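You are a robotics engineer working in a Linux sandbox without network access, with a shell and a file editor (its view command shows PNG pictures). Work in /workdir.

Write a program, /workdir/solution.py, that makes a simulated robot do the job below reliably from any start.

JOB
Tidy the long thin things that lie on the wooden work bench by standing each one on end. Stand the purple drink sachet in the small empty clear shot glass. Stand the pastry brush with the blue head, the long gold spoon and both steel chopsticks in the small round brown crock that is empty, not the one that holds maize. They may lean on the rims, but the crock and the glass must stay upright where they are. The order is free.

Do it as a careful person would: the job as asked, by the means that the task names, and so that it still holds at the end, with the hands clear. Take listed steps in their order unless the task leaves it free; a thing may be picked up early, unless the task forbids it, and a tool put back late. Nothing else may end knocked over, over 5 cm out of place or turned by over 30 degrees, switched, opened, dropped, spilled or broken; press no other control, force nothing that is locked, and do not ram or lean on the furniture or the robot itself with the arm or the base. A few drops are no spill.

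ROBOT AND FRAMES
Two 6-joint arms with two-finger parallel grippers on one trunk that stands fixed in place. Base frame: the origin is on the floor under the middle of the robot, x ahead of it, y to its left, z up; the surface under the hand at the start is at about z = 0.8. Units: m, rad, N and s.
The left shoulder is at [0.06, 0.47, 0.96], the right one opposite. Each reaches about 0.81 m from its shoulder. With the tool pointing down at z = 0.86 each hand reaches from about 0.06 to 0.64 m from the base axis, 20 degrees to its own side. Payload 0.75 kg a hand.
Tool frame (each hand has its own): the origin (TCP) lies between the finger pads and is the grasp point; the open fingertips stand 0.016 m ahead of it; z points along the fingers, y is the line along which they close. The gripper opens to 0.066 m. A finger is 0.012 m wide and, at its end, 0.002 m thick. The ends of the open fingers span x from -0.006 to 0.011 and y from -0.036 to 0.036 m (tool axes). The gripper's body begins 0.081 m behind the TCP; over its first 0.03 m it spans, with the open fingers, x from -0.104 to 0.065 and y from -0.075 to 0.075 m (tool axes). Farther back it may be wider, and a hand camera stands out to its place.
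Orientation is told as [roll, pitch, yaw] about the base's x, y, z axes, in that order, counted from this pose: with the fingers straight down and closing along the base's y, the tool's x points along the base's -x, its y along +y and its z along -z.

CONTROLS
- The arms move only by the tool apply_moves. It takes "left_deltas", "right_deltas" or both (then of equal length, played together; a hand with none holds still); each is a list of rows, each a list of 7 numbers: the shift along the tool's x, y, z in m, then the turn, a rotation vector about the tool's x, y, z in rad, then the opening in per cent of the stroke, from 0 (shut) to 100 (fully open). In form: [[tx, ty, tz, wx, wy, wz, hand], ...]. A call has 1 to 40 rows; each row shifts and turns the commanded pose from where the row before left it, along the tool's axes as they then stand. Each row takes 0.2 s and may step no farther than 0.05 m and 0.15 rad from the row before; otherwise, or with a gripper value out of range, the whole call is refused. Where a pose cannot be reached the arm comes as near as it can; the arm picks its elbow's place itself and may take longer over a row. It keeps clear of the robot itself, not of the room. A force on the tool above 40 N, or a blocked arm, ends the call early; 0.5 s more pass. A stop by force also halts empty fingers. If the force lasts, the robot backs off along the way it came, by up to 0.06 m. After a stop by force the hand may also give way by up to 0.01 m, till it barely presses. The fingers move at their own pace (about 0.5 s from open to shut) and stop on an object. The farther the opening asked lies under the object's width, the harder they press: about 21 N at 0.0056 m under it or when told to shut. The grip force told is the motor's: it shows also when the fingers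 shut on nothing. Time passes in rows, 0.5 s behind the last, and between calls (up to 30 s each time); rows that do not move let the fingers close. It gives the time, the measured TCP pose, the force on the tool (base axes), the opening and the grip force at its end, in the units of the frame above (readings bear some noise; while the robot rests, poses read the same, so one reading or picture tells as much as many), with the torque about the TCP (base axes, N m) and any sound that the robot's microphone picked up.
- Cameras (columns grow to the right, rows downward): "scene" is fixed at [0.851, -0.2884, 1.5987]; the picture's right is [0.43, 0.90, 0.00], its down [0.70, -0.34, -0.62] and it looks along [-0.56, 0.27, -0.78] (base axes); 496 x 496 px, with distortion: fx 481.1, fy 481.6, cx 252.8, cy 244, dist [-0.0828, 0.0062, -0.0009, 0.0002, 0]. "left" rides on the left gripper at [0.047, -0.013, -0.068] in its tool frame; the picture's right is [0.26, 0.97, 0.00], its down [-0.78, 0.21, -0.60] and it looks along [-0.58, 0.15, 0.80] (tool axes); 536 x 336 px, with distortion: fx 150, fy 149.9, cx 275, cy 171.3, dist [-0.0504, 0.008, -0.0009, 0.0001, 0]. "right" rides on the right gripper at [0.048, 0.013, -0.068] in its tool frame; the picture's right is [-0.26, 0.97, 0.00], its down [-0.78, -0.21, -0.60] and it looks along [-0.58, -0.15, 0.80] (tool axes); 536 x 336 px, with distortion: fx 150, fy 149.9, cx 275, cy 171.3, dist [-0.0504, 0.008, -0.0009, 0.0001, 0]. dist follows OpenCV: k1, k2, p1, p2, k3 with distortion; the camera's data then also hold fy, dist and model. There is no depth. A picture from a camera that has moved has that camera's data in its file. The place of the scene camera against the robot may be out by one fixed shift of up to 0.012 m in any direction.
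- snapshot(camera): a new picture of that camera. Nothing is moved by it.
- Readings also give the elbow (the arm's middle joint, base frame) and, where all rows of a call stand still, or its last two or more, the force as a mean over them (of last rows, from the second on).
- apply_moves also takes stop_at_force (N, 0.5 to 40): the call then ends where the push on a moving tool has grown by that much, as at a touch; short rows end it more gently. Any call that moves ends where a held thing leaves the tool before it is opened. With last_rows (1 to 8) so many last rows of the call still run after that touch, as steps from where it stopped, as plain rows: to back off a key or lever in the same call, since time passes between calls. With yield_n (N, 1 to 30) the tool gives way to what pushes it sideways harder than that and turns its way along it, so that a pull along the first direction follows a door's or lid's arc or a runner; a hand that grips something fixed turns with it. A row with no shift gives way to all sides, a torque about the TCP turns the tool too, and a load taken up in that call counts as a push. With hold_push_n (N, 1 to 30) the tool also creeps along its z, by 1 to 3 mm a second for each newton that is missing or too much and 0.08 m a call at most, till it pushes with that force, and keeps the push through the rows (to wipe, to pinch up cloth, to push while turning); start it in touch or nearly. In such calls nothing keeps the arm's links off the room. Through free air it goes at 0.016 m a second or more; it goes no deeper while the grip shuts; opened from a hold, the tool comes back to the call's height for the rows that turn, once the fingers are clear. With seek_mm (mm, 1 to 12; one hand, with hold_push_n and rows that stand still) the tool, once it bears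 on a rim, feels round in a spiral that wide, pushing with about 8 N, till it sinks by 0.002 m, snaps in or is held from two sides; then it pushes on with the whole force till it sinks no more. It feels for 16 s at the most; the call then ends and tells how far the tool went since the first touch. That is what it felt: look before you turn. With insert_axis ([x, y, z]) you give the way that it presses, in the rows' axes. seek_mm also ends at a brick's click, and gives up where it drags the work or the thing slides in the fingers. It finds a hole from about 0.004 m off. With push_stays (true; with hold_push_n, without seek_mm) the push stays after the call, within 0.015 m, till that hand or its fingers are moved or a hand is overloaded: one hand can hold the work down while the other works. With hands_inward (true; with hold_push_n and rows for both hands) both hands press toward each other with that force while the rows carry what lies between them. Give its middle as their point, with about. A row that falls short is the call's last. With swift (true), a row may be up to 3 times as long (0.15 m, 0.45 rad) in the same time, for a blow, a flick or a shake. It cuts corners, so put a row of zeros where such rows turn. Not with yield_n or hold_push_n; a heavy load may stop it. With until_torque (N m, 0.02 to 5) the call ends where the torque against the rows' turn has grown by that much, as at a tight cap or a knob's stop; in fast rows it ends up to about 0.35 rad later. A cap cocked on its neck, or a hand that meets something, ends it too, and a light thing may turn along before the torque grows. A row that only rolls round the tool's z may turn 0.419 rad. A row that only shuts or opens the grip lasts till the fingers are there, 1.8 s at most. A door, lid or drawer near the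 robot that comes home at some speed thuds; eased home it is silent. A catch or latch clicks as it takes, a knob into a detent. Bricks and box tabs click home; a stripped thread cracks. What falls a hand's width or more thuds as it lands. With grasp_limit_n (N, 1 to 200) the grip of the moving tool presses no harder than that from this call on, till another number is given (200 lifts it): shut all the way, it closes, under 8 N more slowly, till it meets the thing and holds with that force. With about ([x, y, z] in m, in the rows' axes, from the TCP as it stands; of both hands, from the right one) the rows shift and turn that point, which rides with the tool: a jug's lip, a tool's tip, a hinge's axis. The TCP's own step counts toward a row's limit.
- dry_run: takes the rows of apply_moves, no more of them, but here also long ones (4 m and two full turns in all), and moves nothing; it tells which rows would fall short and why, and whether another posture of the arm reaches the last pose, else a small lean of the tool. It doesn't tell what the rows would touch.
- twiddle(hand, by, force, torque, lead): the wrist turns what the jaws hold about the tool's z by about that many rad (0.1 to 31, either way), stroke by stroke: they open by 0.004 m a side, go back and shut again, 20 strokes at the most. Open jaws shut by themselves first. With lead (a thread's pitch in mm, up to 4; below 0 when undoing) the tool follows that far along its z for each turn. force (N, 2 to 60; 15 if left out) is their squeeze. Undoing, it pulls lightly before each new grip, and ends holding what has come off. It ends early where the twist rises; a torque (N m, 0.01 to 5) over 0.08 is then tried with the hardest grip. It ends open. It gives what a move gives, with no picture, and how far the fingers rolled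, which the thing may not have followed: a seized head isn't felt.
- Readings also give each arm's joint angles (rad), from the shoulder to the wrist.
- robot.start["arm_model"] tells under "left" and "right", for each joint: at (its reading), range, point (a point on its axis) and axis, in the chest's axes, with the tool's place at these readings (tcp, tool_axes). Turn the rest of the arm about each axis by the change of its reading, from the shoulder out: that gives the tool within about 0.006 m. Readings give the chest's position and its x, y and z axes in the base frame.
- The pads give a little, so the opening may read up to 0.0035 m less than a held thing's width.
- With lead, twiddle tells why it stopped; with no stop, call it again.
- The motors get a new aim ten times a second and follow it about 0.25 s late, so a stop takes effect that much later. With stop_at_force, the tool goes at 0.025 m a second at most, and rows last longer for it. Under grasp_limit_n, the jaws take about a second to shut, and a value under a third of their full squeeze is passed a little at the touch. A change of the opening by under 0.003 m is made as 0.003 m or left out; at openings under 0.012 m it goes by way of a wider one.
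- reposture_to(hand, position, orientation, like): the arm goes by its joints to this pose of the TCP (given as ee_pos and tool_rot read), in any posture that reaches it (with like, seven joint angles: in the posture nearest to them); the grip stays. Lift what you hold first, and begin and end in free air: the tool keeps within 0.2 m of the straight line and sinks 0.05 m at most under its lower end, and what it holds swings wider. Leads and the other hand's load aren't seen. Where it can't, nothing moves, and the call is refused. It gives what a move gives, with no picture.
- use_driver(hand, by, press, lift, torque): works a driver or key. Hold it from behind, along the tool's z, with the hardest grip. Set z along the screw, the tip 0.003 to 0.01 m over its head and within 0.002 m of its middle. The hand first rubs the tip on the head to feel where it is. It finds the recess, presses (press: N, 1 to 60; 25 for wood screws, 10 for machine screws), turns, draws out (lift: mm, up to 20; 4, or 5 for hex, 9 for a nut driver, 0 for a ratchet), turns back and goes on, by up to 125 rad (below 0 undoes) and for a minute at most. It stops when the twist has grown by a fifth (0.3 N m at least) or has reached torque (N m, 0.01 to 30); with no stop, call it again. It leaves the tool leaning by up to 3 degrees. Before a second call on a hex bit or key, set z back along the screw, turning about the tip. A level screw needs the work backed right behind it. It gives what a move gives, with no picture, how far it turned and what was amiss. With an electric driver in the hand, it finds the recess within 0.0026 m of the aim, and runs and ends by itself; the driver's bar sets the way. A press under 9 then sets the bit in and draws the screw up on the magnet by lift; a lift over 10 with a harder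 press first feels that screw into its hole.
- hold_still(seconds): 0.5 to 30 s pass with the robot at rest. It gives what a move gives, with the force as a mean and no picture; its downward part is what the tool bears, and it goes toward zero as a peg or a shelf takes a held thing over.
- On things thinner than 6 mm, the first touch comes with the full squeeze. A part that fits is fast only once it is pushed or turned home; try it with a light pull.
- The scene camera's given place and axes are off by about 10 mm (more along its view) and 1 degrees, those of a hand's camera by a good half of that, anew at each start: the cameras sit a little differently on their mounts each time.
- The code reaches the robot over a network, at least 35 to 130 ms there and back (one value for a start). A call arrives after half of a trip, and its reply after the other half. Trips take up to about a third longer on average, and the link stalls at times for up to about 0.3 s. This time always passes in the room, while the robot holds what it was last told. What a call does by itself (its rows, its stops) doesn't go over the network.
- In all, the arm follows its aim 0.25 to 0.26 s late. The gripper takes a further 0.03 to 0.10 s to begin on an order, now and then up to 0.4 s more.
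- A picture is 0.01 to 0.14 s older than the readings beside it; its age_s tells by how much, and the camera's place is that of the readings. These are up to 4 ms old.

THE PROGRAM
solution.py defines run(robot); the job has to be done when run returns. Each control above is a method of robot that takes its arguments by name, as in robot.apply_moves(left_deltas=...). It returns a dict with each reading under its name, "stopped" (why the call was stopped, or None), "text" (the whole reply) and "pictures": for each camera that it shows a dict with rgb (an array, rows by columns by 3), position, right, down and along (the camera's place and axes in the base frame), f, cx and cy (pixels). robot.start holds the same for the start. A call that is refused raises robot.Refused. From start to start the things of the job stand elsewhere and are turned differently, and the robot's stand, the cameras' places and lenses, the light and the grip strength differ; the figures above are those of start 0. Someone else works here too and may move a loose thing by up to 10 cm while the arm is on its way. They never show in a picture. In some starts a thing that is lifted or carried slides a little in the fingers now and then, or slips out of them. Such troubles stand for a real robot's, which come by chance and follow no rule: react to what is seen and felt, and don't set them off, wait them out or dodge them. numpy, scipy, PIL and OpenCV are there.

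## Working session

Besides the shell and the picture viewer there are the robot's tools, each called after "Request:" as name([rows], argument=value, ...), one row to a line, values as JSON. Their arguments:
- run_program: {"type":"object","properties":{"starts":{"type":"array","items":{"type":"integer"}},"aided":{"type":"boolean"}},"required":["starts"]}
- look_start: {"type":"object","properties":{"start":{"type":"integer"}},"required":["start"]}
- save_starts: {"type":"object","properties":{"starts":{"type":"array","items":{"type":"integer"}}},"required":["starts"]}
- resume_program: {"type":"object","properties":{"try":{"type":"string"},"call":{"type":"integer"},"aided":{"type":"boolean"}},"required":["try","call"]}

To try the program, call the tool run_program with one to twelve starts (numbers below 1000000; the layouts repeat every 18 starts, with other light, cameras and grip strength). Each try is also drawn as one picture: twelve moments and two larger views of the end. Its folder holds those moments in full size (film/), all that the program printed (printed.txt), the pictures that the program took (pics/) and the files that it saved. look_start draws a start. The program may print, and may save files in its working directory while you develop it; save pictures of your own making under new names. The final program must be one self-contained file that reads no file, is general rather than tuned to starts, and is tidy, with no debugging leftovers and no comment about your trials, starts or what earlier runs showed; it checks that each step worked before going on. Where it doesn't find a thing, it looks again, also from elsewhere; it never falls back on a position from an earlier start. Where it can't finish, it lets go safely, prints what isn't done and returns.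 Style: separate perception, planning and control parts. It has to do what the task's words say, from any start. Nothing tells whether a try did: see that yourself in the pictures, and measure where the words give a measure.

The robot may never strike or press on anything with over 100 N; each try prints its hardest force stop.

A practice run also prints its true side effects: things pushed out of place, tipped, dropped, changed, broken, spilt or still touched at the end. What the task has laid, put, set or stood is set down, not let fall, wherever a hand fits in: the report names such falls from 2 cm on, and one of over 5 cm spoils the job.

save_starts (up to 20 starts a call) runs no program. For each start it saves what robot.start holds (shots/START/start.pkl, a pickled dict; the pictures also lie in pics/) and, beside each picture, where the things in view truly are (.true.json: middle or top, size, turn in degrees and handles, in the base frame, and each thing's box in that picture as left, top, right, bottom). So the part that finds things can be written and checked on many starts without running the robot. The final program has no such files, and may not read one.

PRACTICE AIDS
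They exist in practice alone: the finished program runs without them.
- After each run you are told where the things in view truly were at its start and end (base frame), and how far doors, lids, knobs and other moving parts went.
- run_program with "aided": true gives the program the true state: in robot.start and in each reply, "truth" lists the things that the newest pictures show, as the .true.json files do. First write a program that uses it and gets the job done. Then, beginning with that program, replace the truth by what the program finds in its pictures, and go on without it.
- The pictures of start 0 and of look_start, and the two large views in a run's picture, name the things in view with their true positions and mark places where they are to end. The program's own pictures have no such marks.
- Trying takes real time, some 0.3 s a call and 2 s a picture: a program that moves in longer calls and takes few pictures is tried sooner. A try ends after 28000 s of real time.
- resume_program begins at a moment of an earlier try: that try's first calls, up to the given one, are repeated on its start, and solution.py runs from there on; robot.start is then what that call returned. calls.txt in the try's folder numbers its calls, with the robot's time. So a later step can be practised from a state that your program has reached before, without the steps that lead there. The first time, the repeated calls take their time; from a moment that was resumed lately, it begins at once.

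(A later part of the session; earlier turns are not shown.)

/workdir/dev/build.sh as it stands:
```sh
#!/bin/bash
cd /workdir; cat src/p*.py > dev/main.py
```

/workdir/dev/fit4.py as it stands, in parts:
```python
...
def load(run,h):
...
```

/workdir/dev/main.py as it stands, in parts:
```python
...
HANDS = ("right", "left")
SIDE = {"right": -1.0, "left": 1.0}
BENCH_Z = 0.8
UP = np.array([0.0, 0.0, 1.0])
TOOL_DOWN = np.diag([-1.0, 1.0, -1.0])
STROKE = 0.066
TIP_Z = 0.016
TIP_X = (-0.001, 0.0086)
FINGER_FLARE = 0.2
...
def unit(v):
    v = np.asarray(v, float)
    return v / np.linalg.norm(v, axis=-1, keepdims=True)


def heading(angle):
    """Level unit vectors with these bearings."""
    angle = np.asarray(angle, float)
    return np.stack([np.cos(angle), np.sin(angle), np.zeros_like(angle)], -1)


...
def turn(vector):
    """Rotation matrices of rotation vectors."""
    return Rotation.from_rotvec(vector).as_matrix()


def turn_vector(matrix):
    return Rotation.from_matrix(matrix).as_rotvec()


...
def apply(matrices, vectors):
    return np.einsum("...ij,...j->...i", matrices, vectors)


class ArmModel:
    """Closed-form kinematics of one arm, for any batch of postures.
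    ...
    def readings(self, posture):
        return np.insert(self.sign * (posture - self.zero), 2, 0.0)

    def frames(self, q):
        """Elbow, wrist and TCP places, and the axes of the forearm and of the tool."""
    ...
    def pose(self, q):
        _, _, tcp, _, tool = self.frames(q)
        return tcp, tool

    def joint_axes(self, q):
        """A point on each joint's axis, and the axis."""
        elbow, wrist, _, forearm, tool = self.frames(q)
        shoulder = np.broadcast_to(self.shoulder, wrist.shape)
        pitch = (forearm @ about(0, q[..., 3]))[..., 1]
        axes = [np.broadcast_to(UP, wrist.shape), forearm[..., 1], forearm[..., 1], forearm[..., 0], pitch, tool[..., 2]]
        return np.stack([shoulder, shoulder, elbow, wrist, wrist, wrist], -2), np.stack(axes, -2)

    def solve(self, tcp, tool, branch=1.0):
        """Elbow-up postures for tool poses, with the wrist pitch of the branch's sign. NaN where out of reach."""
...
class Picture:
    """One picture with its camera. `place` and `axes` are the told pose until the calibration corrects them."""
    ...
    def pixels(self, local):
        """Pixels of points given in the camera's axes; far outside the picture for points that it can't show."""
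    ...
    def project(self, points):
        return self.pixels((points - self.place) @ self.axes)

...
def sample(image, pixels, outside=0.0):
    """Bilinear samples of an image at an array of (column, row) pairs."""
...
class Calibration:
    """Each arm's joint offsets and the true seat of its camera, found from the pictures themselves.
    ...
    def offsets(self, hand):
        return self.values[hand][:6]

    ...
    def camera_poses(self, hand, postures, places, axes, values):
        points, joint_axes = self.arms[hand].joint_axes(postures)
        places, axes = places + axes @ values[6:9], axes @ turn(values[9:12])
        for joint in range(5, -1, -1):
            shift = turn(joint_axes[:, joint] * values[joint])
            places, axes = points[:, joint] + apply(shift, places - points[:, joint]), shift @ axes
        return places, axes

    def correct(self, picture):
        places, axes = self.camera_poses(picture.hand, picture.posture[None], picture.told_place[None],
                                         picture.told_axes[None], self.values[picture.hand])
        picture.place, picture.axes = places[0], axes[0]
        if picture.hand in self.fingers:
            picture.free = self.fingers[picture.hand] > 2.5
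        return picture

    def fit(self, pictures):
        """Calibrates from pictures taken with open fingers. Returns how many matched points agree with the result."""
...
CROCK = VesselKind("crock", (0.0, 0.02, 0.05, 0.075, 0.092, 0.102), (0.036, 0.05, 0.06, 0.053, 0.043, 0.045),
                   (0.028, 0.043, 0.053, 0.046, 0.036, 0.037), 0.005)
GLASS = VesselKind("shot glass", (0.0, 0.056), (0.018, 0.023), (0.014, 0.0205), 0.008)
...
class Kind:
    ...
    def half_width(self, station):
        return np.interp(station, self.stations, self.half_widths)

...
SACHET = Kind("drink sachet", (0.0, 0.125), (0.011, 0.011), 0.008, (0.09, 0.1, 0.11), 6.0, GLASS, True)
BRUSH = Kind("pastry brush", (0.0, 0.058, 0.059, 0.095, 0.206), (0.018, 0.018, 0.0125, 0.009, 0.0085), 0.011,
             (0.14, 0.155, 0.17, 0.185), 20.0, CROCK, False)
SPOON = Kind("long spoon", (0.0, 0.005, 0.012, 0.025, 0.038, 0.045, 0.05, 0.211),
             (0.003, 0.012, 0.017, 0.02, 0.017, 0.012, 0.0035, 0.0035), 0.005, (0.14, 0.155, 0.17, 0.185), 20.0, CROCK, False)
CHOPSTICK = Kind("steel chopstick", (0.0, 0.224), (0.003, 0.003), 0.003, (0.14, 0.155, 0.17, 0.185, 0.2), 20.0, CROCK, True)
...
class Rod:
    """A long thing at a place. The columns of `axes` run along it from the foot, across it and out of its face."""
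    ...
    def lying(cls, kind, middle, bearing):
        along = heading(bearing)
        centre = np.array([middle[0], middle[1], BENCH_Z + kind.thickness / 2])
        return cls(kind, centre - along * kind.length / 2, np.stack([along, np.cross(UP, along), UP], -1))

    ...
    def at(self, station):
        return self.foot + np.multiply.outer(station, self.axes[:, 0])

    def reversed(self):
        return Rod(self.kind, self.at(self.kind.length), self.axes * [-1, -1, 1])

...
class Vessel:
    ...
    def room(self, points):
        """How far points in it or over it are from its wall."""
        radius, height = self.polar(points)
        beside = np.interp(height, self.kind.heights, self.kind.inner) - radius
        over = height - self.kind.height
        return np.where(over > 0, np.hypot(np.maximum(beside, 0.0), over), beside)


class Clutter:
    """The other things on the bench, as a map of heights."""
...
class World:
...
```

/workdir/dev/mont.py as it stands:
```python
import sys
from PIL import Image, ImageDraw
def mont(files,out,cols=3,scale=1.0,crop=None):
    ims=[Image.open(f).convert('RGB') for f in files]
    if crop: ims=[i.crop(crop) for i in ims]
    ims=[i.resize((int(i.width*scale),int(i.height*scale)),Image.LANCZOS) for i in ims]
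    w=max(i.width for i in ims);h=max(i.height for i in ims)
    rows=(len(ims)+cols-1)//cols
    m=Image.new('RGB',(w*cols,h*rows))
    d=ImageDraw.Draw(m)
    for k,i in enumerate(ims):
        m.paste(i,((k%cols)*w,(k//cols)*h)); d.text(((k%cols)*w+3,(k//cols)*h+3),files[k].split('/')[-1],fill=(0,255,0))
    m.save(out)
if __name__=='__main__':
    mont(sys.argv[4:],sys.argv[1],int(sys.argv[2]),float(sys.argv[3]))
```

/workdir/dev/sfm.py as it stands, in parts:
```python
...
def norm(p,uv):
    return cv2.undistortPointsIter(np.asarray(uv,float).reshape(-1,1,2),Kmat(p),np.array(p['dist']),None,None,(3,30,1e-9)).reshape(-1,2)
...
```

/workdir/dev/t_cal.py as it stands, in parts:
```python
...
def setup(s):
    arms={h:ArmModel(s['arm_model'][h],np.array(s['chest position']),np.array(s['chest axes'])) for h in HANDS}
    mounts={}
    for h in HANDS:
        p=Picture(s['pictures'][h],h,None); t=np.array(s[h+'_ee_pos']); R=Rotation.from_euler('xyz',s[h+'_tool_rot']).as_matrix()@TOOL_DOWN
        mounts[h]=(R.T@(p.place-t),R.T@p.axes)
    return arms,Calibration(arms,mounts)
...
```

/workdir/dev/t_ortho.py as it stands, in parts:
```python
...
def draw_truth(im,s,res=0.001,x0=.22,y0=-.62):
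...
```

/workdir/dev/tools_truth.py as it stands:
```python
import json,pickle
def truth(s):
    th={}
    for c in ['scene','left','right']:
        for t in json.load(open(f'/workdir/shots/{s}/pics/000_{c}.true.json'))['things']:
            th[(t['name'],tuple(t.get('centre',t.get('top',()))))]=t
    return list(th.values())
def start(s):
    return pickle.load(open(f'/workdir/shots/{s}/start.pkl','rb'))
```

```bash
cd /workdir; cat > dev/t_survey.py <<'E'
from t_cal import *
from tools_truth import start
s0=start(0); arms,cal=setup(s0)
fing=pickle.load(open('runs/005_start0/cal0.pkl','rb'))[1]
rng=np.random.default_rng(1)
N=200000
T=np.c_[rng.integers(28,57,N)/100,rng.integers(-55,12,N)/100,rng.integers(99,116,N)/100,rng.integers(-4,5,N)*10,rng.integers(-2,8,N)*10,rng.integers(-17,19,N)*10]
R=Rotation.from_euler('xyz',T[:,3:],degrees=True).as_matrix()@TOOL_DOWN
a=arms['right']; q=a.solve(T[:,:3],R)
P=T[:,None,:3]+np.einsum('nij,kj->nki',R,np.array([[-.115,0,-.085],[-.115,0,-.13],[0,.075,-.08],[0,-.075,-.08],[.065,0,-.07],[0,.035,.016],[0,-.035,.016]]))
ok=np.isfinite(q).all(1)&(q[:,2]>.35)&(q[:,4]>.5)&(q[:,4]<1.8)&(np.abs(q[:,5])<2.8)&(np.abs(q[:,3])<2.4)&(P[...,2]>np.where(P[...,0]>.53,1.02,.975)).all(1)&(P[...,0]<.6).all(1)
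T,R,q=T[ok][:1500],R[ok][:1500],q[ok][:1500]; print(ok.sum())
X,Y=np.meshgrid(np.arange(.3,.72,.04),np.arange(-.6,.61,.04),indexing='ij'); G=np.stack([X,Y,0*X+.8],-1).reshape(-1,3)
need=np.where((G[:,0]<.63)&(np.abs(G[:,1])<.55),1,.15)*np.where(np.abs(G[:,1])<.25,1.5,1)
pic={h:Picture(s0['pictures'][h],h,None) for h in HANDS}
def info(t):
    A=np.zeros((24,24));B=np.zeros((len(G),24,2));C=np.zeros((len(G),2,2));cov=np.zeros(len(G))
    for k,h in enumerate(HANDS):
        m=-SIDE[h]; p=t[:3]*[1,m,1]; Rr=Rotation.from_euler('xyz',t[3:]*[m,1,m],degrees=True).as_matrix()@TOOL_DOWN
        qq=arms[h].solve(p,Rr); mp,ma=cal.mounts[h]; pl,ax=p+Rr@mp,Rr@ma
        def pr(v,g):
            a,b=cal.camera_poses(h,qq[None],pl[None],ax[None],v); return pic[h].pixels((g-a[0])@b[0])
        u=pr(np.zeros(12),G); vis=sample(fing[h],u,-1)>4
        d=np.linalg.norm(G-pl,axis=1); c=(pl[2]-.8)/d
        w=vis*c**3*np.minimum(1,(.27/d)**2); cov+=w
        J=np.zeros((len(G),2,24))
        for j in range(12): J[:,:,12*k+j]=(pr(1e-5*np.eye(12)[j],G)-u)/1e-5
        K=np.stack([(pr(np.zeros(12),G+1e-5*np.eye(3)[j])-u)/1e-5 for j in range(2)],-1)
        J[~vis]=0;K[~vis]=0; w=w*.5
        A+=np.einsum('n,nai,naj->ij',w,J,J);B+=np.einsum('n,nai,naj->nij',w,J,K);C+=np.einsum('n,nai,naj->nij',w,K,K)
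    return A,B,C,cov
I=[info(t) for t in T]
# test postures: where the foot of a held thing lands
Js=[]
for k,h in enumerate(HANDS):
    for _ in range(3000):
        ins=rng.random()<.6; az=rng.uniform(-3.14,3.14); m=-SIDE[h]
        Rr=Rotation.from_euler('xyz',[0,rng.choice([-1,1])*(rng.uniform(.7,1.3) if ins else rng.uniform(0,.5)),az]).as_matrix()@TOOL_DOWN
        f=np.array([rng.uniform(.42,.55),rng.uniform(-.1,.1) if ins else m*rng.uniform(-.45,-.12),.81]); p=f+[0,0,.15*ins]
        qq=arms[h].solve(p,Rr)
        if not np.isfinite(qq).all() or not .3<qq[4]<1.9: continue
        pts,ax=arms[h].joint_axes(qq); J=np.zeros((3,24)); J[:,12*k:12*k+6]=np.cross(ax,f-pts).T; Js.append(J)
Js=np.array(Js); M=np.einsum('nai,naj->ij',Js,Js)/len(Js)
prior=np.diag(np.tile(cal.SPREAD,2)**-2.)
for k in(0,12): prior[k+6:k+9,k+6:k+9]+=np.eye(3)*.0007**-2
def cost(S):
    A,B,C,cov=S; Ci=np.linalg.inv(C+np.eye(2)*1e-3); H=A-np.einsum('nia,nja->ij',B@Ci,B)+prior
    e=np.sqrt(np.trace(np.linalg.solve(H,M)))*1000; c=(need/(cov+.3)).sum()/need.sum()
    return e+3*c,e,c
add=lambda a,b,s=1:[x+s*y for x,y in zip(a,b)]
sel=[];S=[0*x for x in I[0]]
for it in range(30):
    if len(sel)==10: S=add(S,I[sel.pop(0)],-1)
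    cs=[cost(add(S,i))[0] if k not in sel and all(np.linalg.norm(T[k,:3]-T[j,:3])>.05 for j in sel) else 99 for k,i in enumerate(I)]; b=int(np.argmin(cs)); sel.append(b); S=add(S,I[b])
print(cost(S))
for b in sorted(sel,key=lambda b:q[b,5]): print(T[b],q[b])
print((S[3].reshape(X.shape)[:,::2]).round(1))
E
time python3 dev/t_survey.py
```

```text
57926
(np.float64(1.7894304411990642), np.float64(0.8329864705065348), np.float64(0.31881465689750976))
[   0.4    -0.35    1.03   30.     30.   -140.  ] [ 0.59 -1.69  1.97 -0.66  0.83 -2.76]
[   0.4     0.02    1.01   40.     40.   -100.  ] [ 1.13 -0.97  1.26 -0.91  0.67 -2.58]
[  0.5    0.04   1.01 -10.    50.   180.  ] [ 1.02 -0.58  0.54 -0.71  1.03 -2.01]
[  0.38  -0.25   1.01  20.    30.   140.  ] [ 0.85 -1.07  1.25 -0.51  1.75 -1.5 ]
[ 0.44 -0.34  1.    0.   30.   80.  ] [ 0.52 -1.01  1.17 -0.4   1.76 -0.88]
[  0.49  -0.5    1.    10.    10.   -40.  ] [-0.18 -1.08  1.21  0.24  1.51  0.51]
[  0.45  -0.26   1.01  10.    20.   -20.  ] [ 0.34 -0.99  1.06  0.36  1.66  0.72]
[  0.44   0.07   1.03  40.    30.   -30.  ] [ 0.8  -0.63  0.55  0.65  1.07  1.37]
[   0.44   -0.4     1.01  -10.     30.   -160.  ] [ 0.01 -1.53  1.82  0.44  0.89  2.55]
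[   0.5    -0.15    1.02   30.    -10.   -120.  ] [ 0.82 -0.64  0.49 -0.56  1.74  2.78]
[[0.7 1.8 2.5 2.8 2.  2.5 2.7 2.9 3.4 2.7 2.5 2.  2.8 2.5 1.8 0.7]
 [0.8 2.1 3.1 2.6 2.5 2.9 3.4 4.  3.9 3.2 2.9 2.5 3.4 3.1 2.1 0.8]
 [1.  1.7 3.6 3.8 3.8 4.8 4.4 4.8 4.6 4.4 4.8 3.7 3.9 3.6 1.7 1. ]
 [1.1 1.9 3.5 4.  3.8 4.8 4.3 4.6 4.6 4.3 4.8 4.5 4.7 3.5 1.9 1.1]
 [0.9 1.9 2.6 4.5 4.3 4.  4.4 6.  5.2 4.4 4.  4.4 4.5 2.6 1.9 0.9]
 [0.8 1.7 2.7 4.1 4.2 4.3 4.5 4.9 4.9 4.5 4.3 3.9 4.1 3.5 1.7 0.8]
 [1.1 2.1 3.  3.4 3.6 3.7 3.5 3.3 3.3 3.9 3.7 3.6 3.4 3.  2.1 1.1]
 [1.  1.7 2.5 2.4 2.9 3.3 3.2 2.6 2.7 3.2 3.2 2.9 2.8 2.5 1.7 1. ]
 [0.9 1.3 1.5 1.8 2.4 2.6 2.7 2.  2.5 2.7 2.6 2.4 1.8 1.5 1.3 0.9]
 [0.7 1.  1.1 1.4 1.5 2.  1.6 1.7 1.6 1.6 2.  1.5 1.3 1.1 1.  0.7]
 [0.4 0.5 0.5 0.8 1.2 1.5 1.1 1.2 1.2 1.1 1.5 1.  0.8 0.5 0.5 0.4]]
real	1m19.576s
user	1m17.556s
sys	0m0.577s
```

```bash
cd /workdir; cat > src/p5_plan.py <<'E'


# ----------------------------------------------------------------------------------------------------------------
# Planning
# ----------------------------------------------------------------------------------------------------------------

def gripper_balls(opening):
    """Balls (x, y, z, radius; tool frame) that cover the gripper, the fingers' first."""
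    balls = []
    for back, radius in ((0.002, 0.0015), (0.008, 0.003), (0.018, 0.005), (0.032, 0.008), (0.05, 0.012), (0.075, 0.017)):
        edges = (TIP_X[0] - FINGER_FLARE * back + radius, TIP_X[1] + FINGER_FLARE * back - radius)
        balls += [(x, side * (opening / 2 + radius), TIP_Z - back, radius) for x in edges for side in (-1, 1)]
    balls += [(x, y, -0.096, 0.019) for x in (-0.016, 0.016) for y in (-0.06, -0.03, 0.0, 0.03, 0.06)]
    balls += [(0.053, y, -0.08, 0.018) for y in (-0.012, 0.012)]
    balls += [(-0.05, 0.0, -0.115, 0.024), (-0.083, 0.0, -0.107, 0.033), (0.0, 0.0, -0.125, 0.04), (0.0, 0.0, -0.165, 0.04)]
    return np.array(balls)


FINGER_BALLS = 24
TIP_BALLS = 12
ARM_BALLS = 11


def shortfall(have, wanted, least):
    """Zero where there is as much as wanted, one at the least that will do, infinite under that."""
    return np.where(have >= least, (np.maximum(wanted - have, 0.0) / (wanted - least)) ** 2, np.inf)


def grip_axes(side, tilt):
    """A gripped rod's axes in the tool frame: its foot is on this side (x), and the fingers lean toward it."""
    along = np.array([-side * np.cos(tilt), 0.0, -np.sin(tilt)])
    face = np.array([side * np.sin(tilt), 0.0, -np.cos(tilt)])
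    return np.stack([along, np.cross(face, along), face], -1)


def tool_for(held, foot, axes):
    """The tool poses that bring a held rod (tool frame) to these feet and axes."""
    tool = axes @ held.axes.T
    return foot - apply(tool, held.foot), tool


@dataclass
class Grasp:
    hand: str
    rod: Rod
    held: Rod
    station: float
    opening: float
    cost: float


@dataclass
class Placement:
    rod: Rod
    cost: float


class Planner:
    """Chooses grasps, places and routes that keep the arms and what they hold clear of everything known."""

    HOVER = 0.045
    RETREAT = 0.05
    RELEASE_GAP = 0.012

    def __init__(self, models, world):
        self.models, self.world = models, world
        self.random = np.random.default_rng(0)

    def balls(self, hand, q, opening):
        """Middles and radii of balls that cover gripper and arm in these postures."""
        model, gripper = self.models[hand], gripper_balls(opening)
        elbow, wrist, tcp, _, tool = model.frames(q)
        links = [wrist + (elbow - wrist) * k for k in np.linspace(0, 1, 7)]
        links += [elbow + (model.shoulder - elbow) * k for k in np.linspace(0.2, 0.8, ARM_BALLS - 7)]
        middles = np.concatenate([tcp[..., None, :] + gripper[:, :3] @ np.swapaxes(tool, -1, -2), np.stack(links, -2)], -2)
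        return middles, np.r_[gripper[:, 3], [0.036] * 4, [0.045] * (ARM_BALLS - 4)]

    def distance(self, points, without=None):
        """How far points are from the clutter, the vessels and what stands in them."""
        things = [self.world.clutter, *self.world.vessels.values(), *self.world.standing]
        return np.min([thing.distance(points) for thing in things if thing is not without], 0)

    def strain(self, hand, q):
        """A cost for postures near a joint's end, a stretched elbow or a straight wrist."""
        low, high = self.models[hand].limits.T
        cost = shortfall(np.minimum(q - low, high - q).min(-1), 0.2, 0.07)
        cost = cost + shortfall(q[..., 2], 0.6, 0.22) + shortfall(q[..., 4], 0.6, 0.22) + shortfall(-q[..., 4], -1.7, -1.95)
        return cost

    def grasps(self, rod):
        """The ways to pick a lying rod up, the better first."""
        ends = [rod, rod.reversed()] if rod.kind.reversible else [rod]
        options = itertools.product(HANDS, ends, (-1, 1), np.radians([-15, 0, 10, 20, 30, 40]), rod.kind.grips)
        found = [self.grasp(*option) for option in options]
        return sorted([grasp for grasp in found if grasp], key=lambda grasp: grasp.cost)

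    def grasp(self, hand, rod, side, tilt, station):
        kind, axes = rod.kind, grip_axes(side, tilt)
        corner = np.mean(TIP_X) if tilt == 0 else TIP_X[int(side * tilt < 0)]
        between = np.array([corner, 0.0, TIP_Z]) + axes[:, 2] * kind.thickness / 2
        held = Rod(kind, between - axes[:, 0] * station, axes)
        tcp, tool = tool_for(held, rod.foot, rod.axes)
        q = self.models[hand].solve(tcp + np.outer([0.0, 0.5 * self.HOVER, 1.3 * self.HOVER], UP), tool)
        cost = self.strain(hand, q).max() + 0.3 * tilt ** 2 + 30 * (station - kind.grips[0]) ** 2
        if not np.isfinite(cost):
            return None
        others = [other for other in self.world.lying if np.linalg.norm(other.middle - rod.middle) > 1e-6]
        choices = []
        for gap in (0.012, 0.008, 0.005):
            opening = 2 * (kind.half_width(station) + gap)
            middles, radii = self.balls(hand, q, opening)
            free = np.min([self.distance(middles)] + [other.distance(middles) for other in others], 0) - radii
            body = np.minimum(free, middles[..., 2] - radii - BENCH_Z)[:, FINGER_BALLS:]
            choices.append((shortfall(free[:, :FINGER_BALLS].min(), 0.01, 0.0005) + 2 * shortfall(body.min(), 0.03, 0.006)
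                            + 0.5 * shortfall(gap, 0.012, 0.004), opening))
        crowding, opening = min(choices)
        return Grasp(hand, rod, held, station, opening, cost + crowding) if np.isfinite(crowding) else None

    def stands(self, kind, vessel):
        """Feet and axes of a rod that stands in the vessel and all but leans on its rim, and a cost for each."""
        grid = np.meshgrid(np.radians(np.arange(0, 360, 15)), np.radians([0, 20, -20, 40, -40, 180, 160, 200]),
                           np.array([-0.2, 0.0, 0.2, 0.4]) * vessel.kind.inner[0])
        bearing, twist, offset = (values.ravel() for values in grid)
        rise, inner = np.array(vessel.kind.heights[-2:]) - vessel.kind.floor, np.array(vessel.kind.inner[-2:])
        rise, inner = rise[rise > 0], inner[rise > 0]
        half = kind.half_width(rise)
        rim = np.sqrt(inner ** 2 - np.outer(np.cos(twist), half) ** 2) - np.outer(np.abs(np.sin(twist)), half)
        lean = np.arctan((rim - kind.thickness / 2 - 0.002 - offset[:, None]) / rise).min(1)
        face = -heading(bearing + twist)
        upright = np.stack([np.broadcast_to(UP, face.shape), np.cross(face, UP), face], -1)
        axes = turn(np.cross(UP, heading(bearing)) * lean[:, None]) @ upright
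        corner = kind.half_width(0.0) * np.abs(axes[:, 2, 1]) + kind.thickness / 2 * np.abs(axes[:, 2, 2])
        feet = np.r_[vessel.centre, BENCH_Z + vessel.kind.floor + 0.002] + heading(bearing) * offset[:, None] + np.outer(corner, UP)
        cost = 20 * kind.half_width(0.02) * np.sin(twist) ** 2 + 0.1 * (1 - np.cos(twist)) + shortfall(lean, 0.25, 0.12)
        if vessel.kind is CROCK:
            cost = cost + 0.25 * (1 - np.cos(bearing))
        return feet, axes, cost

    def drop(self, vessel):
        """How far a rod's foot goes down from over the rim to the floor."""
        return vessel.kind.height - vessel.kind.floor + 0.02

    def room_costs(self, kind, vessel, feet, axes):
        """A cost for how near a rod comes to the wall and to the other rods as it is lowered to these places."""
        cloud = feet[:, None] + kind.cloud() @ np.swapaxes(axes, -1, -2)
        points = cloud[:, None] + np.multiply.outer(np.linspace(0, self.drop(vessel), 9), UP)[:, None]
        wall = vessel.room(points[:, :, kind.cloud()[:, 0] < 0.5 * vessel.kind.height]).min((1, 2)) - kind.thickness / 2
        cost = 2 * shortfall(wall, 0.008, -0.002)
        for other in self.world.standing:
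            cost = cost + 3 * shortfall(other.distance(points).min((1, 2)) - kind.thickness / 2, 0.008, -0.02)
        return cost

    def options(self, kind):
        vessel = self.world.vessels[kind.home]
        feet, axes, cost = self.stands(kind, vessel)
        cost = cost + self.room_costs(kind, vessel, feet, axes)
        return feet[np.isfinite(cost)], axes[np.isfinite(cost)], cost[np.isfinite(cost)]

    def placement(self, hand, held, options):
        """The best way to stand a held rod in its vessel, or None."""
        vessel = self.world.vessels[held.kind.home]
        feet, axes, cost = options
        tcp, tool = tool_for(held, feet, axes)
        stops = [tcp + share * self.drop(vessel) * UP for share in (0.0, 0.3, 0.65, 1.0)]
        stops += [tcp - share * self.RETREAT * tool[..., 2] for share in (0.5, 1.0)]
        q = self.models[hand].solve(np.stack(stops, 1), tool[:, None])
        cost = cost + self.strain(hand, q).max(1) + shortfall(-np.ptp(q[..., 3], axis=1), -0.4, -1.2)
        best = np.argsort(cost)[:60]
        best = best[np.isfinite(cost[best])]
        if not len(best):
            return None
        middles, radii = self.balls(hand, q[best], 2 * held.kind.half_width(0.1) + self.RELEASE_GAP)
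        free = (np.minimum(self.distance(middles), middles[..., 2] - BENCH_Z) - radii).min(1)
        total = cost[best] + 2 * shortfall(free[:, :FINGER_BALLS].min(1), 0.022, 0.004)
        total = total + 2 * shortfall(free[:, FINGER_BALLS:].min(1), 0.035, 0.008)
        k = best[total.argmin()]
        return Placement(Rod(held.kind, feet[k], axes[k]), total.min()) if np.isfinite(total.min()) else None

    def pick_and_place(self, rod):
        """The grasp that is best together with the placement that it allows, or None."""
        options, best, best_cost = self.options(rod.kind), None, np.inf
        for grasp in self.grasps(rod):
            if grasp.cost >= best_cost:
                break
            placement = self.placement(grasp.hand, grasp.held, options)
            if placement and grasp.cost + placement.cost < best_cost:
                best, best_cost = (grasp, placement), grasp.cost + placement.cost
        return best

    def clearance(self, hand, q, opening, other, held=None):
        """How far the arm and its load are from everything, in these postures. `other` is the other arm's balls."""
        middles, radii = self.balls(hand, q, opening)
        if held:
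            tcp, tool = self.models[hand].pose(q)
            stations = np.linspace(0.0, held.kind.length, 10)
            load = tcp[..., None, :] + held.at(stations) @ np.swapaxes(tool, -1, -2)
            middles = np.concatenate([middles, load], -2)
            radii = np.r_[radii, np.maximum(held.kind.half_width(stations + 0.01), 0.006)]
        free = np.minimum(self.distance(middles), middles[..., 2] - BENCH_Z - 0.005) - radii
        apart = spatial.distance.cdist(middles.reshape(-1, 3), other[0]) - other[1]
        return np.minimum(free, apart.min(1).reshape(free.shape) - radii - 0.01).min(-1)

    def route(self, hand, start, goal, opening, other, held=None):
        """A smooth free path of postures, or None. A load is carried low and over the bench."""
        model = self.models[hand]
        low, high = model.limits.T + [[0.08], [-0.08]]
        low[2], low[4], high[4] = 0.2, 0.25, 1.9
        ends = self.clearance(hand, np.array([start, goal]), opening, other, held)

        def judge(handles, count):
            t = np.linspace(0, 1, count)[:, None]
            paths = ((1 - t) ** 3 * start + t ** 3 * goal
                     + 3 * t * (1 - t) * ((1 - t) * handles[:, None, 0] + t * handles[:, None, 1]))
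            tcp, tool = model.pose(paths)
            steps = np.linalg.norm(np.diff(tcp, axis=1), axis=-1) + 0.05 * np.abs(np.diff(paths, axis=1)).sum(-1)
            gone = np.pad(np.cumsum(steps, 1), ((0, 0), (1, 0)))
            allowed = np.minimum(ends[0] - 0.003 + 0.2 * gone, ends[1] - 0.003 + 0.2 * (gone[:, -1:] - gone))
            free = self.clearance(hand, paths, opening, other, held)
            cost = gone[:, -1] + 60 * np.maximum(np.minimum(allowed, 0.04) - free, 0.0).max(1)
            if held:
                middle = tcp + apply(tool, held.middle)
                cost = cost + 4 * (middle[..., 2] - BENCH_Z).mean(1)
                cost = cost + 15 * np.maximum(np.abs(middle[..., 0] - 0.45) - 0.08, 0.0).mean(1)
            return cost, paths, (free >= np.minimum(allowed, 0.015)).all(1)

        straight = np.array([(2 * start + goal) / 3, (start + 2 * goal) / 3])
        _, paths, free = judge(straight[None], 80)
        if not held and self.clearance(hand, paths[0], opening, other).min() >= min(0.04, ends.min() - 0.002):
            return paths[0]
        for scale in (1.0, 2.0, 3.0):
            best, spread = straight[None], scale * np.array([0.25, 0.25, 0.3, 0.4, 0.3, 0.4])
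            for _ in range(6):
                handles = best[self.random.integers(len(best), size=80)] + spread * self.random.normal(size=(80, 2, 6))
                handles = np.concatenate([best, np.clip(handles, low, high)])
                best, spread = handles[np.argsort(judge(handles, 28)[0])[:6]], spread * 0.7
            cost, paths, free = judge(best, 120)
            if free.any():
                return paths[np.where(free, cost, np.inf).argmin()]
        return None
E
cat > dev/tworld.py <<'E'
from main import *
KINDS={k.name:k for k in (SACHET,BRUSH,SPOON,CHOPSTICK)}
def truth_world(T,shift=(0,0)):
    X,Y=np.meshgrid(Clutter.X,Clutter.Y,indexing='ij'); H=np.zeros_like(X); w=World(None)
    for t in T:
        if 'centre' not in t or 'size' not in t: continue
        c=np.array(t['centre'][:2])+shift
        if t['name'] in KINDS: w.lying.append(Rod.lying(KINDS[t['name']],c,np.radians(t['yaw'])+np.pi))
        elif t['name']=='small crock': w.vessels[CROCK]=Vessel(CROCK,c)
        elif t['name']=='small glass': w.vessels[GLASS]=Vessel(GLASS,c)
        else: H=np.maximum(H,(np.hypot(X-c[0],Y-c[1])<max(t['size'][:2])/2+.003)*t['foot_top_z'][1])
    w.clutter=Clutter(H); return w
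E
cat > dev/t_plan.py <<'E'
from t_cal import *
from tools_truth import start,truth
from tworld import *
arms,cal=setup(start(0))
for s in map(int,sys.argv[1:]):
    w=truth_world(truth(s)); P=Planner(arms,w); print('layout',s)
    for rod in sorted(w.lying,key=lambda r:(list(KINDS).index(r.kind.name),r.foot[1])):
        t=time.time(); r=P.pick_and_place(rod)
        if r is None: print('  ',rod.kind.name,'NONE',len(P.grasps(rod))); continue
        g,p=r; t1=time.time(); w.lying=[x for x in w.lying if x is not rod]; m=arms[g.hand]; v=w.vessels[rod.kind.home]
        tcp,tool=tool_for(g.held,g.rod.foot,g.rod.axes); q0=m.solve(tcp+P.HOVER*UP,tool)
        tcp,tool=tool_for(g.held,p.rod.foot,p.rod.axes); q1=m.solve(tcp+P.drop(v)*UP,tool)
        o='left' if g.hand=='right' else 'right'; ob=P.balls(o,arms[o].solve(np.array([.3,.5*SIDE[o],1.1]),TOOL_DOWN),.066)
        path=P.route(g.hand,q0,q1,0.01,ob,g.held); 
        if path is not None:
            a,b=m.pose(path); mid=a+apply(b,g.held.middle); info='top %.2f x %.2f-%.2f'%(mid[:,2].max(),mid[:,0].min(),mid[:,0].max())
        else: info='NO ROUTE'
        A=p.rod.axes[:,0]; gap=min([x.distance(p.rod.cloud()).min()-rod.kind.thickness/2 for x in w.standing]+[.099])
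        print('  %-9s %-5s side %+d tilt %3.0f st %.3f op %.3f c %.2f | lean %2.0f az %4.0f toolaz %4.0f off %3.0f gap %3.0f c %.2f'%(rod.kind.name.split()[-1],g.hand,-np.sign(g.held.axes[0,0]),np.degrees(np.arcsin(-g.held.axes[2,0])),g.station,g.opening,g.cost,np.degrees(np.arccos(A[2])),np.degrees(np.arctan2(A[1],A[0])),np.degrees(np.arctan2(tool[1,2],tool[0,2])),1000*(p.rod.foot[:2]-v.centre)@unit(A[:2]),gap*1000,p.cost),q1[2:],info,'%.1f %.1f'%(t1-t,time.time()-t1))
        w.standing.append(p.rod)
E
sh dev/build.sh; python3 dev/t_plan.py 0 1 5 8 10
```

```text
layout 0
  sachet    right side +1 tilt -15 st 0.110 op 0.038 c 0.46 | lean 16 az   75 toolaz   75 off  -3 gap  99 c 1.51 [ 1.38  2.    1.01 -2.3 ] top 0.95 x 0.51-0.53 0.1 0.7
  brush     right side +1 tilt  10 st 0.155 op 0.041 c 0.02 | lean 19 az    0 toolaz    0 off  -6 gap  70 c 0.00 [ 1.27 -1.08  1.03  1.48] top 1.03 x 0.37-0.44 0.2 0.6
  spoon     left  side +1 tilt  10 st 0.155 op 0.031 c 0.02 | lean 12 az  180 toolaz   -0 off  11 gap   1 c 0.98 [ 0.62  1.63  1.4  -1.7 ] top 1.03 x 0.37-0.44 0.4 0.7
  chopstick right side -1 tilt  40 st 0.185 op 0.030 c 0.32 | lean 16 az   60 toolaz   60 off   6 gap  -4 c 1.00 [0.85 0.16 1.18 2.86] top 1.04 x 0.43-0.46 0.7 0.6
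  chopstick left  side +1 tilt  10 st 0.140 op 0.030 c 0.01 | lean 12 az  120 toolaz  -80 off  11 gap  -3 c 1.30 [ 1.51 -2.27  0.8   2.5 ] top 1.05 x 0.38-0.42 0.9 0.7
layout 1
  sachet    right side +1 tilt  20 st 0.090 op 0.038 c 0.37 | lean 16 az   75 toolaz   75 off  -3 gap  99 c 0.32 [ 0.5   0.74  0.9  -1.  ] top 0.95 x 0.44-0.58 0.1 0.5
  brush     right side +1 tilt  10 st 0.155 op 0.041 c 0.02 | lean 19 az    0 toolaz    0 off  -6 gap  99 c 0.00 [ 1.15 -1.06  1.04  1.43] top 1.02 x 0.36-0.46 0.2 0.6
  spoon     left  side +1 tilt  10 st 0.140 op 0.031 c 0.01 | lean 12 az  180 toolaz   -0 off  11 gap   1 c 0.97 [ 0.77  1.66  1.38 -1.81] top 1.03 x 0.38-0.46 0.4 0.7
  chopstick right side -1 tilt  40 st 0.185 op 0.030 c 0.26 | lean 16 az   60 toolaz   60 off   6 gap  -4 c 1.02 [0.69 0.15 1.24 2.88] top 1.04 x 0.45-0.48 0.7 0.7
  chopstick left  side -1 tilt  10 st 0.170 op 0.030 c 0.04 | lean 13 az  135 toolaz  -45 off  11 gap  -1 c 1.29 [1.63 2.63 0.67 0.43] top 1.07 x 0.40-0.50 1.0 0.7
layout 5
  sachet    right side +1 tilt  20 st 0.110 op 0.046 c 0.05 | lean 16 az -120 toolaz   60 off  -3 gap  99 c 0.54 [ 0.78  2.11  0.48 -2.19] top 0.95 x 0.42-0.62 0.1 0.6
  brush     right side +1 tilt  10 st 0.155 op 0.041 c 0.02 | lean 15 az  -75 toolaz   85 off   0 gap  99 c 0.43 [ 0.65  1.81  0.8  -1.76] top 1.04 x 0.47-0.51 0.3 0.7
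  spoon     left  side +1 tilt   0 st 0.140 op 0.031 c 0.00 | lean 12 az   90 toolaz  -90 off  11 gap   5 c 0.55 [ 1.49 -1.84  1.56  2.21] top 1.04 x 0.39-0.49 0.4 0.6
  chopstick right side +1 tilt  10 st 0.140 op 0.030 c 0.01 | lean 18 az -135 toolaz   25 off   0 gap  -5 c 1.35 [ 0.92 -2.08  0.86  2.27] top 1.07 x 0.42-0.50 0.6 0.7
  chopstick left  side -1 tilt  10 st 0.170 op 0.030 c 0.04 | lean 13 az  135 toolaz  -45 off  11 gap   1 c 1.03 [ 2.08 -2.74  0.78 -0.31] top 1.05 x 0.37-0.47 0.5 0.7
layout 8
  sachet    right side -1 tilt  10 st 0.110 op 0.038 c 0.25 | lean 13 az   75 toolaz   75 off   0 gap  99 c 0.25 [0.57 1.09 0.76 1.85] top 0.94 x 0.50-0.59 0.2 0.6
  brush     right side +1 tilt  10 st 0.155 op 0.041 c 0.02 | lean 19 az   15 toolaz   15 off  -6 gap  90 c 0.01 [ 0.7  -0.89  0.95  1.11] top 1.03 x 0.44-0.52 0.2 0.6
  spoon     left  side -1 tilt  10 st 0.170 op 0.031 c 0.04 | lean 12 az -165 toolaz   15 off  11 gap   1 c 0.96 [0.96 1.61 1.59 1.3 ] top 1.06 x 0.39-0.53 0.3 0.7
  chopstick right side +1 tilt  10 st 0.170 op 0.030 c 0.04 | lean 18 az  -60 toolaz  100 off   0 gap  -6 c 1.14 [ 1.09  1.81  1.32 -1.87] top 1.05 x 0.43-0.49 0.6 0.7
  chopstick left  side +1 tilt  10 st 0.140 op 0.030 c 0.01 | lean 13 az   75 toolaz -105 off  11 gap  -2 c 1.27 [ 1.22 -1.68  1.46  2.01] top 1.04 x 0.45-0.51 0.7 0.7
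layout 10
  sachet    right side +1 tilt   0 st 0.090 op 0.046 c 0.00 | lean 16 az   30 toolaz   30 off  -3 gap  99 c 0.24 [ 1.62 -2.08  0.6   2.33] top 0.95 x 0.41-0.47 0.3 0.6
  brush     right side +1 tilt   0 st 0.155 op 0.041 c 0.01 | lean 15 az -135 toolaz   24 off   0 gap  99 c 0.66 [ 0.92 -2.15  0.97  2.28] top 1.04 x 0.38-0.50 0.3 1.3
  spoon     left  side +1 tilt  10 st 0.170 op 0.031 c 0.06 | lean 12 az   75 toolaz -105 off  11 gap  -2 c 0.95 [ 1.25 -1.57  1.69  1.95] NO ROUTE 0.3 2.0
  chopstick right side +1 tilt  30 st 0.200 op 0.030 c 0.19 | lean 15 az  -75 toolaz   87 off   6 gap  -6 c 1.26 [ 0.58  1.14  0.87 -1.12] top 1.04 x 0.44-0.52 0.6 0.7
  chopstick left  side -1 tilt  20 st 0.200 op 0.030 c 0.83 | lean 13 az  -15 toolaz  -15 off  11 gap   3 c 0.89 [1.29 0.72 0.72 2.24] top 1.05 x 0.46-0.55 0.4 0.7
```

```bash
cd /workdir; cat > src/p6_ctl.py <<'E'


# ----------------------------------------------------------------------------------------------------------------
# Control
# ----------------------------------------------------------------------------------------------------------------

class Setback(Exception):
    """A step did not work."""


class Arm:
    """Moves one arm through true postures. It leads each joint by what friction and weight hold it back."""

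    FRICTION = np.array([0.003, 0.016, 0.008, 0.003, 0.0035, 0.0033])
    SAG = np.array([0.0, 0.04, 0.025, 0.035, 0.025, 0.0])

    def __init__(self, robot, hand, model, calibration):
        self.robot, self.hand, self.model, self.calibration = robot, hand, model, calibration
        self.reply = robot.start
        self.friction, self.bias, self.way = self.FRICTION.copy(), np.zeros(6), np.zeros(6)
        self.opening = STROKE
        self.command = self.read() + self.lead(self.read(), self.way)
        self.in_step = False

    def read(self):
        return self.model.posture(self.reply[self.hand + "_joint angles"])

    @property
    def posture(self):
        return self.read() + self.calibration.offsets(self.hand)

    @property
    def pose(self):
        return self.model.pose(self.posture)

    @property
    def gap(self):
        return self.reply[self.hand + "_opening"]

    def lead(self, q, way):
        points, axes = self.model.joint_axes(q)
        levers = (np.cross(self.model.pose(q)[0][..., None, :] - points, UP) * axes).sum(-1)
        return self.SAG * levers + self.bias + self.friction * way

    def regain_step(self):
        """Sets the commanded pose anew, for rows count from it and a stop leaves it unknown."""
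        self.command = self.read() + self.lead(self.read(), self.way)
        tcp, tool = self.model.pose(self.command)
        try:
            self.reply = self.robot.reposture_to(
                hand=self.hand, position=tcp.tolist(), like=self.model.readings(self.command).tolist(),
                orientation=Rotation.from_matrix(tool @ TOOL_DOWN).as_euler("xyz").tolist())
            self.in_step = not self.reply["stopped"]
        except self.robot.Refused:
            self.in_step = False

    def send(self, commands, **options):
        """Plays commanded postures, one to a row."""
        for first in range(0, len(commands), 40):
            part = np.vstack([self.command, commands[first:first + 40]])
            tcp, tool = self.model.pose(part)
            back = np.swapaxes(tool[:-1], -1, -2)
            rows = np.c_[apply(back, np.diff(tcp, axis=0)), turn_vector(back @ tool[1:]),
                         np.full(len(back), 100 * min(self.opening / STROKE, 1.0))]
            try:
                self.reply = self.robot.apply_moves(**{self.hand + "_deltas": rows.tolist()}, **options)
            except self.robot.Refused as refusal:
                raise Setback(f"a move was refused: {refusal}") from refusal
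            self.command = part[-1]
            if self.reply["stopped"]:
                self.way[:], self.in_step = 0.0, False
                self.command = self.read() + self.lead(self.read(), self.way)
                raise Setback(f"the {self.hand} arm was stopped: {self.reply['stopped']}")

    def paced(self, path, speed):
        """The time in rows at which each posture of a path is due, at this speed in m/s."""
        tcp, tool = self.model.pose(path)
        turns = np.linalg.norm(turn_vector(np.swapaxes(tool[:-1], -1, -2) @ tool[1:]), axis=-1)
        steps = np.maximum(np.linalg.norm(np.diff(tcp, axis=0), axis=-1),
                           np.maximum(0.3 * turns, 0.25 * np.abs(np.diff(path, axis=0)).max(-1)))
        return np.r_[0.0, np.cumsum(steps / (0.2 * speed) + 1e-9)]

    def follow(self, path, speed, free=True, **options):
        """Goes through a path of postures with a soft start and end. In free air it learns from what it misses by."""
        due = self.paced(path, speed)
        ramp = np.minimum(np.arange(1, np.ceil(due[-1]) + 3), 3)
        pace = np.cumsum(np.minimum(ramp, ramp[::-1]))
        aims = np.stack([np.interp(pace / pace[-1] * due[-1], due, angles) for angles in path.T], -1)
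        commands = [self.command]
        for last, aim in zip(np.vstack([path[:1], aims]), aims):
            self.way = np.clip(self.way + (aim - last) / 0.0008, -1.0, 1.0)
            command = aim - self.calibration.offsets(self.hand) + self.lead(aim, self.way)
            count = int(self.paced(np.array([commands[-1], command]), 0.21)[-1]) + 1
            commands += list(np.linspace(commands[-1], command, count + 1)[1:])
        self.send(np.array(commands[1:]), **options)
        if free:
            miss = np.clip(path[-1] - self.posture, -0.01, 0.01) * (np.abs(self.way) == 1)
            self.bias = np.clip(self.bias + 0.45 * miss, -0.025, 0.025)
            self.friction = np.clip(self.friction + 0.45 * miss * self.way, 0.0, 2 * self.FRICTION)

    def glide(self, tcp, tool, speed, start=None, **options):
        """Goes to a pose along a straight line, from where it is or from where it was last aimed."""
        here, axes = (self.pose[0] if start is None else start), self.pose[1] if start is None else tool
        shares = np.linspace(0, 1, 16)[:, None]
        path = self.model.solve(here + shares * (tcp - here), axes @ turn(shares * turn_vector(axes.T @ tool)))
        path[:, [3, 5]] = np.unwrap(np.vstack([self.posture, path])[:, [3, 5]], axis=0)[1:]
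        if not np.isfinite(path).all():
            raise Setback(f"the {self.hand} arm can't reach along its way")
        self.follow(path, speed, **options)

    def settle(self, tcp, tool, speed, point=np.zeros(3), tolerance=0.0012):
        """Brings the hand to a pose, till a point that rides with it is within the tolerance of its place."""
        for _ in range(4):
            self.glide(tcp, tool, speed)
            here, axes = self.pose
            miss = np.linalg.norm(here + axes @ point - tcp - tool @ point)
            if miss < tolerance:
                break
        return miss

    def grip(self, opening, **options):
        self.opening = opening
        self.send(np.array([self.command] * 3), **options)

    def look(self):
        data = self.robot.snapshot(camera=self.hand)["pictures"][self.hand]
        return self.calibration.correct(Picture(data, self.hand, self.read()))


class Rig:
    """Both arms, with their calibration and the planner that keeps them clear."""

    SURVEY = ((0.40, -0.35, 1.03, 30, 30, -140), (0.40, 0.02, 1.01, 40, 40, -100), (0.50, 0.04, 1.01, -10, 50, 180),
              (0.38, -0.25, 1.01, 20, 30, 140), (0.44, -0.34, 1.00, 0, 30, 80), (0.49, -0.50, 1.00, 10, 10, -40),
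              (0.45, -0.26, 1.01, 10, 20, -20), (0.44, 0.07, 1.03, 40, 30, -30), (0.44, -0.40, 1.01, -10, 30, -160),
              (0.50, -0.15, 1.02, 30, -10, -120))
    REST = (0.30, -0.50, 1.10, 0, 0, 0)

    def __init__(self, robot):
        start = robot.start
        chest = np.array(start["chest position"]), np.array(start["chest axes"])
        models = {hand: ArmModel(start["arm_model"][hand], *chest) for hand in HANDS}
        mounts = {}
        for hand in HANDS:
            camera = Picture(start["pictures"][hand], hand, None)
            tool = Rotation.from_euler("xyz", start[hand + "_tool_rot"]).as_matrix() @ TOOL_DOWN
            mounts[hand] = (camera.place - start[hand + "_ee_pos"]) @ tool, tool.T @ camera.axes
        self.calibration = Calibration(models, mounts)
        self.arms = {hand: Arm(robot, hand, models[hand], self.calibration) for hand in HANDS}
        self.world = World(Clutter(np.full((len(Clutter.X), len(Clutter.Y)), 0.93)))
        self.planner = Planner(models, self.world)

    def other(self, arm):
        return self.arms[HANDS[1 - HANDS.index(arm.hand)]]

    def balls(self, arm):
        return self.planner.balls(arm.hand, arm.posture, STROKE)

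    def mirrored(self, arm, pose):
        """The posture for a pose (place, and angles in degrees) that is given for the right hand."""
        x, y, z, roll, pitch, yaw = pose
        flip = -SIDE[arm.hand]
        tool = Rotation.from_euler("xyz", [flip * roll, pitch, flip * yaw], degrees=True).as_matrix() @ TOOL_DOWN
        return arm.model.solve(np.array([x, flip * y, z]), tool)

    def travel(self, arm, goal, held=None):
        if not arm.in_step:
            arm.regain_step()
        path = self.planner.route(arm.hand, arm.posture, goal, max(arm.opening, arm.gap), self.balls(self.other(arm)), held)
        if path is None:
            raise Setback(f"no free way for the {arm.hand} arm")
        arm.follow(path, 0.1 if held else 0.19)

    def rest(self, arm):
        goal = self.mirrored(arm, self.REST)
        if np.abs(goal - arm.posture).max() > 0.1:
            self.travel(arm, goal)

    def survey(self):
        """Pictures of the whole bench from both hands."""
        pictures = []
        for arm in self.arms.values():
            self.rest(self.other(arm))
            arm.opening = STROKE
            for pose in self.SURVEY:
                self.travel(arm, self.mirrored(arm, pose))
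                pictures.append(arm.look())
        self.rest(arm)
        return pictures
E
cat > dev/rec.py <<'E'
import pickle,time
class Rec:
    """Dev proxy: logs every call and reply."""
    def __init__(s,robot): s.r=robot; s.start=robot.start; s.Refused=robot.Refused; s.log=[]; s.truth=robot.start.get('truth'); s.last=robot.start
    def __getattr__(s,name):
        f=getattr(s.r,name)
        def call(**k):
            try: r=f(**k)
            except s.Refused as e: s.log.append((name,k,{'refused':str(e)})); raise
            s.log.append((name,k,dict(r)))
            if r.get('truth'): s.truth=r['truth']
            if 'left_ee_pos' in r: s.last=r
            return r
        return call
    def save(s,extra=None): pickle.dump((dict(s.start),s.log,extra),open('log.pkl','wb'))
E
cat > solution.py <<'E'
import sys; sys.path.insert(0,'/workdir/dev')
from main import *
from rec import Rec
def run(robot):
    rb=Rec(robot); rig=Rig(rb); pics=None
    try:
        pics=rig.survey()
        sc=rb.snapshot(camera='scene')
        print(rig.calibration.fit(pics))
    finally: rb.save(dict(pics=pics,cal=rig.calibration))
E
sh dev/build.sh
```

```text
(no output)
```

Request:
run_program(starts=[0,1], aided=true)

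```text
start 0: the program ran to its end; ended at 90 s after 46 calls; force stops 0; side effects: none; picture: runs/006_start0/film.png
truly, at the start (base frame, m): drink sachet middle [0.514, -0.194, 0.804], turned 4.0 degrees; pastry brush middle [0.376, -0.348, 0.806], turned -54.0 degrees; long spoon middle [0.434, 0.209, 0.802], turned 5.0 degrees; steel chopstick middle [0.456, -0.228, 0.802], turned 3.0 degrees; steel chopstick middle [0.402, 0.147, 0.802], turned -8.0 degrees; small crock middle [0.415, -0.089, 0.851], turned -8.0 degrees; small glass middle [0.531, -0.099, 0.828], turned -3.0 degrees; garlic clove middle [0.604, -0.375, 0.81], turned 90.0 degrees; stone mortar middle [0.665, -0.22, 0.843], turned 90.0 degrees; side dish plate middle [0.62, -0.375, 0.81], turned 90.0 degrees; garlic clove middle [0.628, -0.375, 0.81], turned 90.0 degrees; wooden pestle middle [0.715, -0.335, 0.895], turned 90.0 degrees; tea cup middle [0.675, -0.08, 0.833], turned 90.0 degrees; rice wine bowl middle [0.63, 0.142, 0.823], turned 90.0 degrees; steel cup middle [0.655, 0.01, 0.839], turned 90.0 degrees
truly, at the end (base frame, m): drink sachet middle [0.514, -0.194, 0.804], turned 4.0 degrees; pastry brush middle [0.376, -0.348, 0.806], turned -54.0 degrees; crock top [0.415, -0.089, 0.805], turned -8.0 degrees; long spoon middle [0.434, 0.209, 0.802], turned 5.0 degrees; steel chopstick middle [0.456, -0.228, 0.802], turned 3.0 degrees; steel chopstick middle [0.402, 0.147, 0.802], turned -8.0 degrees; garlic clove middle [0.604, -0.375, 0.81], turned 90.0 degrees
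truly, parts that move: hand vacuum power button slides from 0 (shut) to 2 (open) mm: -0 at the start, -0 to -0 on the way, -0 at the end
2468

start 1: the program ran to its end; ended at 89 s after 46 calls; force stops 0; side effects: none; picture: runs/006_start1/film.png
truly, at the start (base frame, m): drink sachet middle [0.444, -0.189, 0.804], turned -162.0 degrees; shot top [0.574, -0.007, 0.808], turned -144.0 degrees; pastry brush middle [0.356, -0.374, 0.806], turned 127.0 degrees; long spoon middle [0.408, 0.353, 0.802], turned 46.0 degrees; steel chopstick middle [0.45, -0.23, 0.802], turned -180.0 degrees; steel chopstick middle [0.44, 0.143, 0.802], turned 58.0 degrees; small crock middle [0.429, -0.072, 0.851], turned 169.0 degrees; small glass middle [0.573, -0.008, 0.828], turned -144.0 degrees; stone mortar middle [0.665, -0.22, 0.843], turned 90.0 degrees; rice wine bowl middle [0.63, 0.142, 0.823], turned 90.0 degrees
truly, at the end (base frame, m): drink sachet middle [0.444, -0.189, 0.804], turned -162.0 degrees; shot top [0.574, -0.007, 0.808], turned -144.0 degrees; pastry brush middle [0.356, -0.374, 0.806], turned 127.0 degrees; crock top [0.429, -0.072, 0.805], turned 169.0 degrees; long spoon middle [0.408, 0.353, 0.802], turned 46.0 degrees; steel chopstick middle [0.45, -0.23, 0.802], turned -180.0 degrees; steel chopstick middle [0.44, 0.143, 0.802], turned 58.0 degrees; garlic clove middle [0.604, -0.375, 0.81], turned 90.0 degrees
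3354
```

```bash
cd /workdir; cat > dev/t_mos.py <<'E'
from t_ortho import *
def load(run):
    s,log,x=pickle.load(open(f'/workdir/runs/{run}/log.pkl','rb')); return s,log,x
if __name__=='__main__':
    ims=[]
    for run in sys.argv[1:]:
        s,log,x=load(run); cal=x['cal']; pics=x['pics']
        for h in HANDS: v=cal.values[h]; print(h,np.degrees(v[:6]),v[6:9]*1000,np.degrees(v[9:]))
        G=grid(); acc=0;W=1e-9
        for p in pics:
            u=p.project(G); d=np.linalg.norm(G-p.place,axis=-1)
            w=(sample(p.free.astype(np.float32),u)>.99)*((p.place[2]-.8)/d**2)**4
            acc=acc+sample(p.rgb,u)*w[...,None]; W=W+w
        im=(acc/W[...,None]).astype(np.uint8); draw_truth(im,int(run.split('start')[1])); ims.append(im)
    cv2.imwrite('pics/a.png',np.vstack(ims)[...,::-1])
E
python3 dev/t_mos.py 006_start0 006_start1; python3 dev/mont.py pics/b.png 4 0.9 $(ls runs/006_start1/pics/*right*.png runs/006_start1/pics/*left*.png); cat runs/006_start1/calls.txt | head -30
```

```text
right [-0.79 -0.24  0.3   1.86 -1.29 -1.12] [ 2.53 -1.63 13.41] [ 0.51 -0.54 -0.15]
left [ 0.45  0.05 -0.22 -1.33 -0.89  1.97] [-3.38 -5.06 12.96] [ 0.02  0.51 -0.26]
right [-0.93  0.16 -0.28  2.07 -2.07  2.1 ] [2.19 5.57 3.64] [ 0.52  0.08 -0.04]
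left [ 0.62 -0.08 -0.14 -1.89 -2.43 -4.06] [-0.78 -1.23  5.15] [-0.12 -0.2  -0.1 ]
1 0.9 s reposture_to
2 4.5 s apply_moves
3 5.3 s reposture_to
4 12.3 s apply_moves
5 12.4 s snapshot
6 15.6 s apply_moves
7 15.7 s snapshot
8 18.4 s apply_moves
9 18.5 s snapshot
10 21.5 s apply_moves
11 21.6 s snapshot
12 24.1 s apply_moves
13 24.2 s snapshot
14 29.4 s apply_moves
15 29.5 s snapshot
16 31.9 s apply_moves
17 31.9 s snapshot
18 34.8 s apply_moves
19 34.8 s snapshot
20 39.1 s apply_moves
21 39.1 s snapshot
22 42.1 s apply_moves
23 42.3 s snapshot
24 47.3 s apply_moves
25 54.3 s apply_moves
26 54.4 s snapshot
27 57.6 s apply_moves
28 57.7 s snapshot
29 60.3 s apply_moves
30 60.4 s snapshot
```

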